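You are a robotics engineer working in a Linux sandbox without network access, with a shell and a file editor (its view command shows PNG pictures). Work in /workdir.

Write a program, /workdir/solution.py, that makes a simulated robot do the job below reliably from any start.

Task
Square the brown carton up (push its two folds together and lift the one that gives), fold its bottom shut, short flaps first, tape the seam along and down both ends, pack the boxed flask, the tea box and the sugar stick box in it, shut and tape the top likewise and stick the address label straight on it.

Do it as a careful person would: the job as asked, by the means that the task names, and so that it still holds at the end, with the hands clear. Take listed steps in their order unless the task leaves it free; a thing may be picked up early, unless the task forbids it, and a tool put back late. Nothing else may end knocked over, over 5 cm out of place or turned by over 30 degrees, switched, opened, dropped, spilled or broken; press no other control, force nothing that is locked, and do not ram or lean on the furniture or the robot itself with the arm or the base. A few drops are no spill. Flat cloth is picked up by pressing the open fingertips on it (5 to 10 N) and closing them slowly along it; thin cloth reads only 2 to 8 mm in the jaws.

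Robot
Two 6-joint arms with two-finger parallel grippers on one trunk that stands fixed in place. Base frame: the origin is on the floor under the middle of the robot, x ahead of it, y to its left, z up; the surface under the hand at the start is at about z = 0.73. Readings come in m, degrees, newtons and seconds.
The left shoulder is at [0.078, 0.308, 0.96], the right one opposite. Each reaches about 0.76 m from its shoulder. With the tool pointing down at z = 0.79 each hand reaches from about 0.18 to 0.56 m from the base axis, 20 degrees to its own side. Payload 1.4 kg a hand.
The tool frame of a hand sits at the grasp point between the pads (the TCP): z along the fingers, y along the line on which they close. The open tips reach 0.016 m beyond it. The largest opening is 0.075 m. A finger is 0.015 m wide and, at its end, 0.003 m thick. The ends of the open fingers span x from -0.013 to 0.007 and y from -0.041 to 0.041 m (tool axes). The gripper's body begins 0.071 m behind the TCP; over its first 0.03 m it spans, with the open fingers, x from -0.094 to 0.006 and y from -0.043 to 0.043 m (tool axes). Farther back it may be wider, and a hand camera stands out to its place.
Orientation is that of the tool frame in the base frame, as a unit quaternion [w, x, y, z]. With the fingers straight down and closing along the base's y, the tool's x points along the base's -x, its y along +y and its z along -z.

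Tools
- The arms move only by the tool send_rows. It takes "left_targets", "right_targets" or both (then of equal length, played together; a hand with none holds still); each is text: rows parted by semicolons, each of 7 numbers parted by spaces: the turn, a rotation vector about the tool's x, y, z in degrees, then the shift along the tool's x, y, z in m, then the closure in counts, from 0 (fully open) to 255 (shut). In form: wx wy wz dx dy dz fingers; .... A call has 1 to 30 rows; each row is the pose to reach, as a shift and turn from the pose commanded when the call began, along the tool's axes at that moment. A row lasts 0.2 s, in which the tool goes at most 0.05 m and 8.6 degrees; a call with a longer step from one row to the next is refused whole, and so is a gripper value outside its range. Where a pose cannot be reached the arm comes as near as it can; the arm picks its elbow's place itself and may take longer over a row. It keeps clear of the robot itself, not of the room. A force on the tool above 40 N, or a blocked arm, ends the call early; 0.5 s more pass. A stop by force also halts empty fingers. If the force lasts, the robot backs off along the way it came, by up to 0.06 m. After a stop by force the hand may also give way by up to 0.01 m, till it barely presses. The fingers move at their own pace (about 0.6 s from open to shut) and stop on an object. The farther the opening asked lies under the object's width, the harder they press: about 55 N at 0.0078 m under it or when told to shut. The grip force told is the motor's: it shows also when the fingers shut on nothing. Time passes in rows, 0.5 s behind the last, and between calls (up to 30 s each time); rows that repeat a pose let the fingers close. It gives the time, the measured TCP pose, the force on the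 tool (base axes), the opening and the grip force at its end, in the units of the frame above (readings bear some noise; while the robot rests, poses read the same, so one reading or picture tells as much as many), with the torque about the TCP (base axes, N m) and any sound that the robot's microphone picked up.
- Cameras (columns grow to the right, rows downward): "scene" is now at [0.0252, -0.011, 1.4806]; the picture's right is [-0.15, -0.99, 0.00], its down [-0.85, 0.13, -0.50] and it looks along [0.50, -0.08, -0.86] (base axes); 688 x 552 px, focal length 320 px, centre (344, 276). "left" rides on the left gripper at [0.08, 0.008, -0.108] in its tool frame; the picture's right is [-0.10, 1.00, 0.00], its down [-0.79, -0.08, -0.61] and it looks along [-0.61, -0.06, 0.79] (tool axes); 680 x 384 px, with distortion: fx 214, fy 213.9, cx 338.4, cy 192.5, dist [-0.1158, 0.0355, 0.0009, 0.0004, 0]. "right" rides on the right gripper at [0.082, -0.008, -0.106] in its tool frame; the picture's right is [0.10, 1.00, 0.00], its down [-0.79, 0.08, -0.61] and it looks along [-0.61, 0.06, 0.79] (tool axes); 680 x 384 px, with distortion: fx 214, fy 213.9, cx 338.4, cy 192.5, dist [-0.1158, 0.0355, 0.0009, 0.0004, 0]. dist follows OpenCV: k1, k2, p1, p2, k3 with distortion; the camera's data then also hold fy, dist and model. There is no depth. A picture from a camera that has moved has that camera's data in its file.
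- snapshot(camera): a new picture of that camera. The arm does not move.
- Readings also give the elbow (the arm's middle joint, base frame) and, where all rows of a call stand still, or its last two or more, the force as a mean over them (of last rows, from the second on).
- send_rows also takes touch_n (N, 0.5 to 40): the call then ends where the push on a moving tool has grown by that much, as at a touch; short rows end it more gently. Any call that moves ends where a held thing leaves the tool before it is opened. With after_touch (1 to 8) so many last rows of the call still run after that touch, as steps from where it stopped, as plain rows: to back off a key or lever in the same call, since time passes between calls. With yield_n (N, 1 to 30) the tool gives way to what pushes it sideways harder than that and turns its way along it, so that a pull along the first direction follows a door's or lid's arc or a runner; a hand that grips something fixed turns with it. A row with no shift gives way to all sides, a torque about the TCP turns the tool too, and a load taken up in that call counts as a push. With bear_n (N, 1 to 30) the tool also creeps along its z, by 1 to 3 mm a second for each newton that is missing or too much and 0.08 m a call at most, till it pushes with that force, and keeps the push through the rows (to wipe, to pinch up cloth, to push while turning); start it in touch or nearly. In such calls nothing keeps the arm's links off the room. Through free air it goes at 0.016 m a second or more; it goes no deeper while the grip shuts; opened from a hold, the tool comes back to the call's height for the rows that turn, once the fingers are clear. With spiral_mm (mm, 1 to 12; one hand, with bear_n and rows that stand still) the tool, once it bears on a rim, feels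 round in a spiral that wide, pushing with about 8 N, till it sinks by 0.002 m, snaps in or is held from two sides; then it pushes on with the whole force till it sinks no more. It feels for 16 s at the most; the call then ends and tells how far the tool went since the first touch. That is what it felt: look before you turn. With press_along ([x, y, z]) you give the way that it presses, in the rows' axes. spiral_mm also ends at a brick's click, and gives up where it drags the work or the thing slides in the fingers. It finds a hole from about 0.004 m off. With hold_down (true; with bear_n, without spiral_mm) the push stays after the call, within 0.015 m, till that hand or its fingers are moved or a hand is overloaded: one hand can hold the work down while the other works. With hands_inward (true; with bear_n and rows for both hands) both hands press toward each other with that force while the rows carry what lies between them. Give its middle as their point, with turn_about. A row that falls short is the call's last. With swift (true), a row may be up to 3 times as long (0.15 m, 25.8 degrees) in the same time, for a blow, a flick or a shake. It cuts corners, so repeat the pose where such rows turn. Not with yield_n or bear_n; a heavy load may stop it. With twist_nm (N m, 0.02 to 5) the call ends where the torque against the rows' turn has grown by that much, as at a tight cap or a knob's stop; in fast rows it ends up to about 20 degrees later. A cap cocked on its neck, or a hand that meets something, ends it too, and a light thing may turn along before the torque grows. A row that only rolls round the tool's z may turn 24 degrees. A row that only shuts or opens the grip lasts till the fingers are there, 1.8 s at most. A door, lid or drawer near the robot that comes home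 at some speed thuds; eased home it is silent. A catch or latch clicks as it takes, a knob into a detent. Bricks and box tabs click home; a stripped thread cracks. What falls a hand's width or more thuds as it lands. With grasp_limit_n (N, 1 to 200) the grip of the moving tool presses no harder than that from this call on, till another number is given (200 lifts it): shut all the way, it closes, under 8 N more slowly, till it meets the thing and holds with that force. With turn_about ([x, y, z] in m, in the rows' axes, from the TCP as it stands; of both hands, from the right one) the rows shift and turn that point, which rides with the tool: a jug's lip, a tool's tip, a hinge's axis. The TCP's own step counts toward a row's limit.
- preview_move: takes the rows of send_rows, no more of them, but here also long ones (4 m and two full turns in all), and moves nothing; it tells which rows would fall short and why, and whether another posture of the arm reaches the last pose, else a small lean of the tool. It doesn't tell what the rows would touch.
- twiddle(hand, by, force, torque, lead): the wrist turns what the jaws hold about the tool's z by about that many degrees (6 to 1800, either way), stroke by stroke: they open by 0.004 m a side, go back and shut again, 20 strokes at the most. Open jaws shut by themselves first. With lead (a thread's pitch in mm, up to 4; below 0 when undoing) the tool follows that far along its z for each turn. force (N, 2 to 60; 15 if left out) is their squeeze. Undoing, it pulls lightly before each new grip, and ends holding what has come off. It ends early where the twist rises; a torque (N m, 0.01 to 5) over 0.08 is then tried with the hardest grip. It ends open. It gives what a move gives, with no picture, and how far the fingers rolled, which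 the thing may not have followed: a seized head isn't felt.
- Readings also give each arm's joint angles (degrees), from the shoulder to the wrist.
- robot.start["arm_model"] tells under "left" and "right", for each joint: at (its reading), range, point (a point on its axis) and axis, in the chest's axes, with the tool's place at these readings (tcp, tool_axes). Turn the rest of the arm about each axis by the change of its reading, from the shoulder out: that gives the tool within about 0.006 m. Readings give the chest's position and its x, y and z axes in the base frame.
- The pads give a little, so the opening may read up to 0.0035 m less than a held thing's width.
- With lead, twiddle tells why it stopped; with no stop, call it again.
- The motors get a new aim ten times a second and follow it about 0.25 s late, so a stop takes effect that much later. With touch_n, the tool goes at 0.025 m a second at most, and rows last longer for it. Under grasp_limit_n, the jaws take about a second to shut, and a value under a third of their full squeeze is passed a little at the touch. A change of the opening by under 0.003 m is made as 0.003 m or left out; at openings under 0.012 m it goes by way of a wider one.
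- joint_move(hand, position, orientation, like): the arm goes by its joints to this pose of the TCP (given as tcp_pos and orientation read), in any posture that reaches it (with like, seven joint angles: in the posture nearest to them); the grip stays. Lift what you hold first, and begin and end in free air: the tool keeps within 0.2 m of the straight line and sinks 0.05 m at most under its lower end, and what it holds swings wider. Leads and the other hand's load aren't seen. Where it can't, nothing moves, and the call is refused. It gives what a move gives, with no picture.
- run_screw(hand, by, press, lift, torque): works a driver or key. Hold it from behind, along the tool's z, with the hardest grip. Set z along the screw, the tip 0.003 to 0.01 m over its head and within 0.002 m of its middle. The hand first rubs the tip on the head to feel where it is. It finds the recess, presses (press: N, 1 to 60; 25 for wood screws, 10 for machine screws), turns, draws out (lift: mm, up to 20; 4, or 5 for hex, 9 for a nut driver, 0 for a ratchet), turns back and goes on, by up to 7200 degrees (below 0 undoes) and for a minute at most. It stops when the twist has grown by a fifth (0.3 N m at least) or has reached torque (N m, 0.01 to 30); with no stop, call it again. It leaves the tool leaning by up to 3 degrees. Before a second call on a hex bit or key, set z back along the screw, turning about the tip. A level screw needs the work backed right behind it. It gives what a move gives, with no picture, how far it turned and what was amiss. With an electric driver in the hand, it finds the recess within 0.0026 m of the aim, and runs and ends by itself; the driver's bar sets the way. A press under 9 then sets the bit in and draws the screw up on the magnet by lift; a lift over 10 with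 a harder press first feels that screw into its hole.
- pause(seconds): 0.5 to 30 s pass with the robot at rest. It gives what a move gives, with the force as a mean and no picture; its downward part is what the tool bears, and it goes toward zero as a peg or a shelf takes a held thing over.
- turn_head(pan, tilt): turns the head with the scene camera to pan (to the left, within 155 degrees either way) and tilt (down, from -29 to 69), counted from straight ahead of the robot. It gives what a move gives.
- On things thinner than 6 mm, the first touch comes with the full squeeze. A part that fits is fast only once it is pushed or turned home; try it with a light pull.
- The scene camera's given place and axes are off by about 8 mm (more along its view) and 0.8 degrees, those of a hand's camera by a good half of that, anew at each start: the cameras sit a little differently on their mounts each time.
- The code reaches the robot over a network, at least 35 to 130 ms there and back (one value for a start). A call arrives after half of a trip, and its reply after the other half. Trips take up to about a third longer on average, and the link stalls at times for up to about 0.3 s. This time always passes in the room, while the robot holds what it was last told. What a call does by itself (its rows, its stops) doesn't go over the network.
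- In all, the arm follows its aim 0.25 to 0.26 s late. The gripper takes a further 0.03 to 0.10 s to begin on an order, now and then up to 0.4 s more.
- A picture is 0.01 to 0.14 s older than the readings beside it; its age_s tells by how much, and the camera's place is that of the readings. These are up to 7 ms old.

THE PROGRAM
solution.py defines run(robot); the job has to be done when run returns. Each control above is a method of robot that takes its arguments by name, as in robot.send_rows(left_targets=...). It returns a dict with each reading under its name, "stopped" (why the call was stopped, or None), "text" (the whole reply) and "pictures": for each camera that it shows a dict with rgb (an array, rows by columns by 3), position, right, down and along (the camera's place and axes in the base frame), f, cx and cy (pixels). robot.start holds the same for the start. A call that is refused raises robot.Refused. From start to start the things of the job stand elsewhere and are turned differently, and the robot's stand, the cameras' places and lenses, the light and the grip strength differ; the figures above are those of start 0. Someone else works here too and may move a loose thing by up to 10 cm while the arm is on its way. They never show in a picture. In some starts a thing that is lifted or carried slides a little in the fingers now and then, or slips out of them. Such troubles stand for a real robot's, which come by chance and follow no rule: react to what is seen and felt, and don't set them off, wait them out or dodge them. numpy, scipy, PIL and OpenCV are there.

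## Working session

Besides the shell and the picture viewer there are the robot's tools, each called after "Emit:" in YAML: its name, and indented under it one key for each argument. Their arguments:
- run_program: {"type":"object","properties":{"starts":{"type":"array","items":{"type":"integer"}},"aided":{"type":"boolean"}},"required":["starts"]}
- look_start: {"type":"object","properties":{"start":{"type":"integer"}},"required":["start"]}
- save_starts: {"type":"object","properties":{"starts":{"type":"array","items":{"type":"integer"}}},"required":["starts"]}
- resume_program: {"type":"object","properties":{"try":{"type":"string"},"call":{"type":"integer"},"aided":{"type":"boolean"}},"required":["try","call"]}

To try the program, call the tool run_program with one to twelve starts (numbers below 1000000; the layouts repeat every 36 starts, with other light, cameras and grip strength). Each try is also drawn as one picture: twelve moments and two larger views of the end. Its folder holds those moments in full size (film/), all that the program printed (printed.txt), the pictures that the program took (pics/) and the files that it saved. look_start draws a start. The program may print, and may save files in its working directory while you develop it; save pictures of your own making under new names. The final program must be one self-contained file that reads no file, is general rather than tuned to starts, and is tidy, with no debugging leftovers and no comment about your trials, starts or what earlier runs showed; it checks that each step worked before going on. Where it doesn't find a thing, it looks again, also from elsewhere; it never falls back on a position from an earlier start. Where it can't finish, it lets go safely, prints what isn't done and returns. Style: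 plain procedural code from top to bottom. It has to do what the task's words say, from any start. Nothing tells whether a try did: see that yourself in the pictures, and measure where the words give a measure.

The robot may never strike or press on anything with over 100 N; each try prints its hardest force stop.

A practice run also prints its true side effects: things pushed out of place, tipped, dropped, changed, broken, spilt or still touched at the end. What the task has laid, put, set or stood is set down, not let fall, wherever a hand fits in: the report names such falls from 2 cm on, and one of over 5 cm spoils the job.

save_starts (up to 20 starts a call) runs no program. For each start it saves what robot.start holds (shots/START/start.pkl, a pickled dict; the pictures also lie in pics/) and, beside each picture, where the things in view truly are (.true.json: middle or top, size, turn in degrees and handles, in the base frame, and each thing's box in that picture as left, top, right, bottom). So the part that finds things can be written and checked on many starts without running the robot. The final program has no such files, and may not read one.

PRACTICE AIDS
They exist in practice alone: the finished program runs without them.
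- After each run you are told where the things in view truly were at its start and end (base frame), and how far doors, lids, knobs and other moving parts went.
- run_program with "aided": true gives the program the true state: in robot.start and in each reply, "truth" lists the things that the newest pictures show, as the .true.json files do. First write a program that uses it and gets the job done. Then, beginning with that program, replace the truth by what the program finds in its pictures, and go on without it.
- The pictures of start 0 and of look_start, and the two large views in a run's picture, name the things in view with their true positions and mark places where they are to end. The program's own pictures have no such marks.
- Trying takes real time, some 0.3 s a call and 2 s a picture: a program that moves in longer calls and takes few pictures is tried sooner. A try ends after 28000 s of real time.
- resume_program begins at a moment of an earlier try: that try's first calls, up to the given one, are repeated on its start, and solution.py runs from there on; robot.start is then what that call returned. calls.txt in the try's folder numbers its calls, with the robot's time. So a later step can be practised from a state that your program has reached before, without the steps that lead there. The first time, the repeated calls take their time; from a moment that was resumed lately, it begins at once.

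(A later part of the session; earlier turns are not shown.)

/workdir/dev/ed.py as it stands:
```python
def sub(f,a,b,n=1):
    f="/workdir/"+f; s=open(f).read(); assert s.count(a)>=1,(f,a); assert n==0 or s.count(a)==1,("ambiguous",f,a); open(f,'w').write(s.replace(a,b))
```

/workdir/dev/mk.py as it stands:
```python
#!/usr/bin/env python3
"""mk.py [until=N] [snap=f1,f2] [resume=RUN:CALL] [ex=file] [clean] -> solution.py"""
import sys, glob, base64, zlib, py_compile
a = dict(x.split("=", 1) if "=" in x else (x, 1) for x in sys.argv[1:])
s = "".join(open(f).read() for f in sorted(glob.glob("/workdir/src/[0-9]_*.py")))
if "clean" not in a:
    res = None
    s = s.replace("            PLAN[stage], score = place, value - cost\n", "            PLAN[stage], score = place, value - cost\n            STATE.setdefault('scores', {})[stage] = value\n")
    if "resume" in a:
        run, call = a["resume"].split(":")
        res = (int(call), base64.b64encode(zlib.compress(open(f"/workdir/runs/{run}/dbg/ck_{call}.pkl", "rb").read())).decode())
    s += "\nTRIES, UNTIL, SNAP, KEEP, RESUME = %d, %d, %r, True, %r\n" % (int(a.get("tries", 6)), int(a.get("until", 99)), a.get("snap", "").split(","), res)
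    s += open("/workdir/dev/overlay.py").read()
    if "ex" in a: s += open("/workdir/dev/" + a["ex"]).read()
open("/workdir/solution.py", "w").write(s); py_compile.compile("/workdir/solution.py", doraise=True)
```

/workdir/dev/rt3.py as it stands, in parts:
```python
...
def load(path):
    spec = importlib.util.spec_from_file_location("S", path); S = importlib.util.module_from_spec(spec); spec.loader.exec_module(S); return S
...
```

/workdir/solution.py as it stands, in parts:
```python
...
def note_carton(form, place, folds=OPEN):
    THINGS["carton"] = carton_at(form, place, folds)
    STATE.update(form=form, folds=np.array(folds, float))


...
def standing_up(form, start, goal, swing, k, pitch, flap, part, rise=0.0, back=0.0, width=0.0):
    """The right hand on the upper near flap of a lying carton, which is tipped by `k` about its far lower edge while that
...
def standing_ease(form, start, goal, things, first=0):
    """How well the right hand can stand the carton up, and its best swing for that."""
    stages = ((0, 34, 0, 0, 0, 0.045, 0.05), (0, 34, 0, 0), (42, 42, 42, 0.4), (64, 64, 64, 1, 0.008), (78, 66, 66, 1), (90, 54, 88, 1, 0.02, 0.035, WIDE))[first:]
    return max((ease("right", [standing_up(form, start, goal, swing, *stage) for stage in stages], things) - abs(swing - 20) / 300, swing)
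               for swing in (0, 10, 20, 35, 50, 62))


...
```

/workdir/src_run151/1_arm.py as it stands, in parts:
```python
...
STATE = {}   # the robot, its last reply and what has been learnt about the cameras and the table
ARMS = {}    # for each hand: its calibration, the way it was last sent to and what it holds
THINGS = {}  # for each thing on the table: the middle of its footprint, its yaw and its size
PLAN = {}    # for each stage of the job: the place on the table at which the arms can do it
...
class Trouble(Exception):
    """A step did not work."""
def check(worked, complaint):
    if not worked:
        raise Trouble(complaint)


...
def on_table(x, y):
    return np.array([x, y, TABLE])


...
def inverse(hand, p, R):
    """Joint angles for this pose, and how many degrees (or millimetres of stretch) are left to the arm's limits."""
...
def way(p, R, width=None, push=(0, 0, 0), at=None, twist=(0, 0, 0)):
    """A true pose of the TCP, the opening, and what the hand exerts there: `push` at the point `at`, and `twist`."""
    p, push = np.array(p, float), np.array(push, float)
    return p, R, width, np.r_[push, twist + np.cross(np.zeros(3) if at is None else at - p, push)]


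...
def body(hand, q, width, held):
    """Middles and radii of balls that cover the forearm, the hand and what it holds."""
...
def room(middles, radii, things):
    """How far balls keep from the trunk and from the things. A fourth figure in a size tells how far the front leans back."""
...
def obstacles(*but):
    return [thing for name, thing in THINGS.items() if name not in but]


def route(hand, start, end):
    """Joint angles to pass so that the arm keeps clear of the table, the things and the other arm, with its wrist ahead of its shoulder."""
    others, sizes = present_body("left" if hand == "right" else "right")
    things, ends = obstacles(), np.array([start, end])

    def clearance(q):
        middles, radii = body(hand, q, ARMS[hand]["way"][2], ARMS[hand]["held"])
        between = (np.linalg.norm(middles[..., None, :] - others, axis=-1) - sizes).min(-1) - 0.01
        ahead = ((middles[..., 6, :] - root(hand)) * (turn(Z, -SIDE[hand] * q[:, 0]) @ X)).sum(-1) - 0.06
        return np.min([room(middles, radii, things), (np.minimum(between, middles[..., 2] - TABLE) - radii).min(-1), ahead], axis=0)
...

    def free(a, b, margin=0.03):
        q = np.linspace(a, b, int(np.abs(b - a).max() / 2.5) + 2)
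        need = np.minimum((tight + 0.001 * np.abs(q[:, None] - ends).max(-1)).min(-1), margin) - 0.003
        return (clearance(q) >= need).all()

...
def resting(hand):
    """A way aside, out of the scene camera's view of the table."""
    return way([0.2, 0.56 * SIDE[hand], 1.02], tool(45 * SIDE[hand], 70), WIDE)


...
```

```bash
cd /workdir && sed -n 2117,2190p solution.py; sed -n 1060,1168p solution.py; grep -n "finds no free way" src/*.py
```

```text
LANES = {"flask": (0.015, 0.02, (0.035, 0.054, 0.051), 22), "tea": (0.035, 0.003, (-0.015, 0.007, 0.003), 14),
         "sugar": (0.022, 0.05, (-0.056, -0.037, -0.054), -18)}


def packing_grasp(name):
    return box_grasp(name, 55, LANES[name][0])


def packing_yaw(name, things):
    """How well the left hand can take a box for packing, and the box's yaw counted from the end that suits."""
    centre, yaw, _ = things[name]
    others = [thing for other, thing in things.items() if other != name]
    return max((grasp_ease("left", packing_grasp(name), (centre, turned), others), turned) for turned in (wrap(yaw), wrap(yaw + 180)))


def in_carton(grasp, size, place, along, across, rise, tilt, width=0.0, borne=1.0):
    """A box whose middle is over this place in the carton, and its lowest edge `rise` over the floor."""
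    axes = turn(Z, place[1] - 90) @ turn(X, tilt)
    low = size[1] / 2 * sin(abs(tilt)) + size[2] / 2 * cos(tilt)
    middle = on_table(*place[0][:2]) + turn(Z, place[1]) @ [across, -along, 0.0075 + low + rise]
    return holding(grasp, middle - axes[:, 2] * size[2] / 2, axes, width, borne)


def packing_ease(place, things):
    ways = []
    for name, (ahead, along, (_, _, across), tilt) in LANES.items():
        size = BOXES[name][0]
        grasp = (name, np.array([ahead, 0, size[2]]), tool(0, 55))
        ways += [in_carton(grasp, size, place, along, 0, 0.21, 0), in_carton(grasp, size, place, along, across, 0, tilt)]
    return ease("left", ways, things)


def pack(name):
    prepare(name)
    if name in DONE:
        return
    for _ in range(2):
        if packing_ease(THINGS["carton"], obstacles("carton")) < 0 and apart(THINGS["carton"], PLAN["pack"]) > 0.03:
            tow(PLAN["pack"])
    grasp, (ahead, along, (first, pushed, last), tilt) = packing_grasp(name), LANES[name]
    pick_up("left", grasp, packing_yaw(name, THINGS)[1])
    place, size = find_carton(), ARMS["left"]["source"][2]

    def at(across, rise, *stage):
        """Till the gripper's heel is past the top of the short flap ahead, the hand keeps back from that."""
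        return in_carton(grasp, size, place, min(along, 0.056 - ahead) if rise > 0.02 else along, across, rise, *stage)

    travel("left", at(0, 0.225, 0))
    confirm_carton()
    move("left", at(0, 0.2, 0), speed=0.06)
    trim("left")
    try:
        move("left", at(0, 0.13, 0), at(first / 2, 0.09, tilt / 2), speed=0.08)
        for nearer in (0, 0.012, 0.024):
            move("left", *[at(first - nearer, rise, tilt) for rise in (0.06, 0.021, 0.01)], speed=0.06)
            if lag("left")[2] < 0.018:
                break
        move("left", at(pushed - nearer, 0.01, tilt), at(last - nearer, 0.006, tilt), speed=0.05)
        last -= nearer
        move("left", at(last, -0.004, tilt, 0, 0), speed=0.04)
        check(lag("left")[2] < 0.026, "the %s doesn't get down into the carton" % name)
        width = opening("left") + 0.007
        ARMS["left"]["held"] = []
        move("left", *[at(last, 0, tilt, width, 0)] * 3, at(last - 0.04 * sin(tilt), 0.04, tilt, width, 0), speed=0.05)
    finally:
        width = 0.0 if ARMS["left"]["held"] else 0.04
        if width:
            DONE.add(name)
        move("left", at(0, 0.1, 0, width, 0), at(0, 0.22, 0, width, 0), speed=0.12)
    rest("left")


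# ---------------------------------------------------------------- the label


# A grasp is a thing's name with the TCP's place and the tool's axes in the thing's own frame.
WEIGHT = {"flask": 2.5, "tea": 0.7, "sugar": 1.0, "gun": 3.8}
GUN_BALLS = np.array([[0.033, 0.0075, 0.029, 0.06], [0.1, -0.035, 0.029, 0.036], [0.135, -0.045, 0.029, 0.03],
                      [-0.09, -0.018, 0.029, 0.02], [-0.135, -0.018, 0.029, 0.02]])
HANDLE = np.array([-0.052, -0.018, 0.026])
FOR_TAPING = ("gun", HANDLE, tool(180, 105))


def box_grasp(name, pitch, ahead):
    return name, np.array([ahead, 0, THINGS[name][2][2] - 0.004]), tool(0, pitch)


def holding(grasp, origin, axes, width=0.0, borne=1.0, push=(0, 0, 0), at=(0, 0, 0)):
    """The way that puts a grasped thing's frame at `origin`, bears part of its weight and pushes at its point `at`."""
    name, spot, grip = grasp
    weight, balance = borne * WEIGHT[name] * Z, np.array([0.02 * (name == "gun"), 0, 0.025])
    twist = np.cross(axes @ (balance - spot), weight) + np.cross(axes @ (at - spot), push)
    return way(origin + axes @ spot, axes @ grip, width, weight + push, twist=twist)


def over(grasp, place, rise, width=0.0, borne=0.0):
    return holding(grasp, place[0] + rise * Z, turn(Z, place[1]), width, borne)


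def cover(grasp, size=None):
    """Balls, in the tool's axes, that cover a grasped thing."""
    name, spot, grip = grasp
    balls = GUN_BALLS
    if name in BOXES:
        length, width, height = size
        balls = np.array([[x, 0, height / 2, 0.65 * width] for x in np.linspace(-0.5, 0.5, 4) * (length - width)])
    return [np.c_[(balls[:, :3] - spot) @ grip, balls[:, 3]]]


def grasp_ease(hand, grasp, place, things):
    return ease(hand, [over(grasp, place, rise, WIDE) for rise in (0, 0.075)], things)


def hovering(hand, place):
    """The way in which a held thing hangs over a place; higher if something tall stands close by."""
    ways = [over(ARMS[hand]["grasp"], place, rise, borne=1) for rise in (0.075, 0.11)]
    return max(ways, key=lambda option: ease(hand, [option], obstacles(), ARMS[hand]["held"]))


def pick_up(hand, grasp, yaw):
    """Takes a thing, whose yaw is counted as `yaw`, and lifts it a little."""
    name = grasp[0]
    place = THINGS[name] = (THINGS[name][0], yaw, THINGS[name][2])
    hover = max(0.06, place[2][2] - grasp[1][2] + 0.025)
    travel(hand, over(grasp, place, hover, WIDE))
    view = look(hand)
    if find(name, view) and apart(place, THINGS[name]) < (0.022 if name == "gun" else 0.015):
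        place = blend(place, (THINGS[name][0], yaw + wrap(THINGS[name][1] - yaw, 180)), 0 if name == "gun" else 0.6)
    else:
        rest(hand)
        survey(name, close_view=view)
        check(apart(place, THINGS[name]) < 0.012 and THINGS[name][2] == place[2], "the %s was moved" % name)
        travel(hand, over(grasp, place, hover, WIDE))
    move(hand, over(grasp, place, 0.04, WIDE), speed=0.06)
    trim(hand)
    move(hand, over(grasp, place, 0, WIDE), speed=0.06)
    if lag(hand)[2] > 0.006:
        trim(hand)
        move(hand, over(grasp, place, 0, WIDE), speed=0.06)
    STATE["awkward"] = name if lag(hand)[2] > 0.01 else None
    check(not STATE["awkward"], "the fingers don't get down beside the " + name)
    move(hand, over(grasp, place, 0), grasp_limit_n=200 if name == "gun" else 14)
    check(opening(hand) > 0.015, "the %s isn't in the jaws" % name)
    length, width, height = THINGS.pop(name)[2]
    if name in BOXES and abs(opening(hand) + 0.001 - height) < abs(opening(hand) + 0.001 - width):
        width, height = height, width
    ARMS[hand].update(held=cover(grasp, (length, width, height)), grasp=grasp, source=(*place[:2], (length, width, height)))
    move(hand, over(grasp, place, 0.01, borne=1), hovering(hand, place), speed=0.08)
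    glance()


def vacant(place, size):
    return all(gap((*place[:2], size), THINGS[name]) > 0.003 for name in BOXES if name in THINGS)


def put_down(hand, place, leeway=0.012):
    """Sets down what a hand holds, unless that touches something more than `leeway` too early."""
    grasp = ARMS[hand]["grasp"]
    travel(hand, hovering(hand, place))
    glance()
    check(vacant(place, ARMS[hand]["source"][2]), "something lies where the %s is to go" % grasp[0])
    trim(hand)
    move(hand, over(grasp, place, 0.015, borne=1), speed=0.08)
    if lag(hand)[2] > leeway:
        move(hand, hovering(hand, place), speed=0.08)
        raise Trouble("the %s doesn't get down to the table" % grasp[0])
    move(hand, over(grasp, place, 0, borne=1), over(grasp, place, -0.004), speed=0.05)
    width = min(opening(hand) + 0.025, WIDE)
    ARMS[hand]["held"] = []
    THINGS[grasp[0]] = (*place[:2], ARMS[hand]["source"][2])
    move(hand, over(grasp, place, 0, width))
    move(hand, over(grasp, place, 0.07, width), speed=0.1)


def put_back(hand):
    """Sets down what a hand holds where it came from, or on the nearest free spot, even if it hangs askew in the fingers."""
    (centre, yaw, size), grasp, things = ARMS[hand]["source"], ARMS[hand]["grasp"], obstacles()
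    spots = [(centre + distance * heading(angle), yaw + more) for distance in np.arange(0, 0.2, 0.03) for more in (0, -30, 30) for angle in range(0, 360, 45)]
    spot = max(spots, key=lambda spot: min(0.2, clear((*spot, np.minimum(size, (0.2, 0.1, 0.1))), things, 0.015) + 0.2, grasp_ease(hand, grasp, spot, things)))
    put_down(hand, spot, 0.05)


def lay_flat(name):
src/1_arm.py:393:    raise Trouble("the %s arm finds no free way" % hand)
```

```bash
cd /workdir && python3 - <<'EOF'
import sys; sys.path.insert(0, "dev")
from ed import sub
sub("src/1_arm.py", '''def route(hand, start, end):
    """Joint angles to pass so that the arm keeps clear of the table, the things and the other arm, with its wrist ahead of its shoulder."""''',
'''def route(hand, start, end, berth=0.03):
    """Joint angles to pass so that the arm keeps clear of the table, the things and the other arm, with its wrist ahead of its shoulder.
    Where there is no way with this berth, a narrower one will do."""''')
sub("src/1_arm.py", "    def free(a, b, margin=0.03):", "    def free(a, b, margin=berth):")
sub("src/1_arm.py", '''    raise Trouble("the %s arm finds no free way" % hand)
''', '''    check(berth > 0.02, "the %s arm finds no free way" % hand)
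    return route(hand, start, end, 0.02)
''')
EOF
python3 dev/mk.py clean && diff solution.py solution_run151.py.bak; cat > dev/rt4.py <<'EOF'
import sys, pickle, time, importlib.util
import numpy as np
spec = importlib.util.spec_from_file_location("S", sys.argv[1]); S = importlib.util.module_from_spec(spec); spec.loader.exec_module(S)
state, arms, things, plan, done = pickle.load(open("runs/127_start138/dbg/ck_105.pkl", "rb"))
S.STATE.update(state); S.ARMS.update(arms); S.THINGS.update(things); S.PLAN.update(plan)
S.present_body = lambda hand: S.body(hand, S.inverse(hand, *S.resting(hand)[:2])[0], S.WIDE, [])
goal = plan["shut bottom up"]
q0 = S.inverse("right", *S.resting("right")[:2])[0]
S.ARMS["right"]["way"] = S.way(*S.resting("right")[:2], 0.05)
for x, y, yaw in [(0.3995, -0.1751, 4.9), (0.3965, -0.1906, 2.7), (0.4064, -0.1735, 2.0), (0.4056, -0.2017, -0.4)]:
    start = (S.on_table(x, y), yaw); S.note_carton("lying", start)
    e, swing = S.standing_ease("lying", start, goal, S.obstacles("carton"))
    q1 = S.inverse("right", *S.standing_up("lying", start, goal, swing, 0, 34, 0, 0, 0, 0.045, 0.05)[:2])[0]
    res = []
    for seed in range(8):
        S.CHANCE = np.random.default_rng(seed); t = time.time()
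        try:
            path = S.route("right", q0, q1); dt = time.time() - t
            q = np.vstack([np.linspace(a, b, 60) for a, b in zip([q0] + path[:-1], path)])
            res.append("%.1fs/%dmm" % (dt, 1000 * S.room(*S.body("right", q, 0.05, []), S.obstacles()).min()))
        except S.Trouble:
            res.append("FAIL")
    print(x, y, yaw, *res, flush=True)
EOF
export OMP_NUM_THREADS=1; (python3 dev/rt4.py solution.py > /tmp/a.txt & cp solution_run151.py.bak /tmp/old.py; python3 dev/rt4.py /tmp/old.py > /tmp/b.txt; wait); echo new; cat /tmp/a.txt; echo old; cat /tmp/b.txt
```

```text
341,343c341,342
< def route(hand, start, end, berth=0.03):
<     """Joint angles to pass so that the arm keeps clear of the table, the things and the other arm, with its wrist ahead of its shoulder.
<     Where there is no way with this berth, a narrower one will do."""
---
> def route(hand, start, end):
>     """Joint angles to pass so that the arm keeps clear of the table, the things and the other arm, with its wrist ahead of its shoulder."""
355c354
<     def free(a, b, margin=berth):
---
>     def free(a, b, margin=0.03):
394,395c393
<     check(berth > 0.02, "the %s arm finds no free way" % hand)
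<     return route(hand, start, end, 0.02)
---
>     raise Trouble("the %s arm finds no free way" % hand)
new
0.3995 -0.1751 4.9 5.2s/19mm 0.5s/20mm 2.2s/20mm 2.3s/20mm 2.1s/20mm 2.9s/20mm 0.7s/20mm 2.3s/19mm
0.3965 -0.1906 2.7 5.1s/20mm 0.5s/20mm 0.4s/20mm 3.5s/20mm 5.0s/18mm 4.9s/19mm 0.6s/20mm 5.2s/17mm
0.4064 -0.1735 2.0 5.1s/17mm 4.3s/20mm 5.2s/18mm 2.0s/20mm 2.0s/20mm 4.8s/20mm 5.2s/17mm 4.5s/19mm
0.4056 -0.2017 -0.4 3.4s/20mm 0.6s/20mm 0.4s/20mm 1.1s/19mm 2.1s/20mm 3.2s/19mm 0.6s/20mm 2.2s/19mm
old
0.3995 -0.1751 4.9 FAIL 0.5s/20mm 2.1s/20mm 2.2s/20mm 2.1s/20mm 2.8s/20mm 0.6s/20mm 2.3s/19mm
0.3965 -0.1906 2.7 FAIL 0.4s/20mm 0.4s/20mm 3.3s/20mm FAIL FAIL 0.6s/20mm FAIL
0.4064 -0.1735 2.0 FAIL 4.1s/20mm FAIL 1.9s/20mm 1.9s/20mm FAIL FAIL 4.5s/19mm
0.4056 -0.2017 -0.4 3.3s/20mm 0.6s/20mm 0.4s/20mm 1.1s/19mm 2.1s/20mm 3.3s/19mm 0.6s/20mm 2.1s/19mm
```

```bash
cd /workdir && cp solution.py solution_run154.py.bak && rm -rf src_run154 && cp -r src src_run154 && md5sum solution.py
```

```text
b45e5d5d9aafa36969039fd6164ed6ce  solution.py
```

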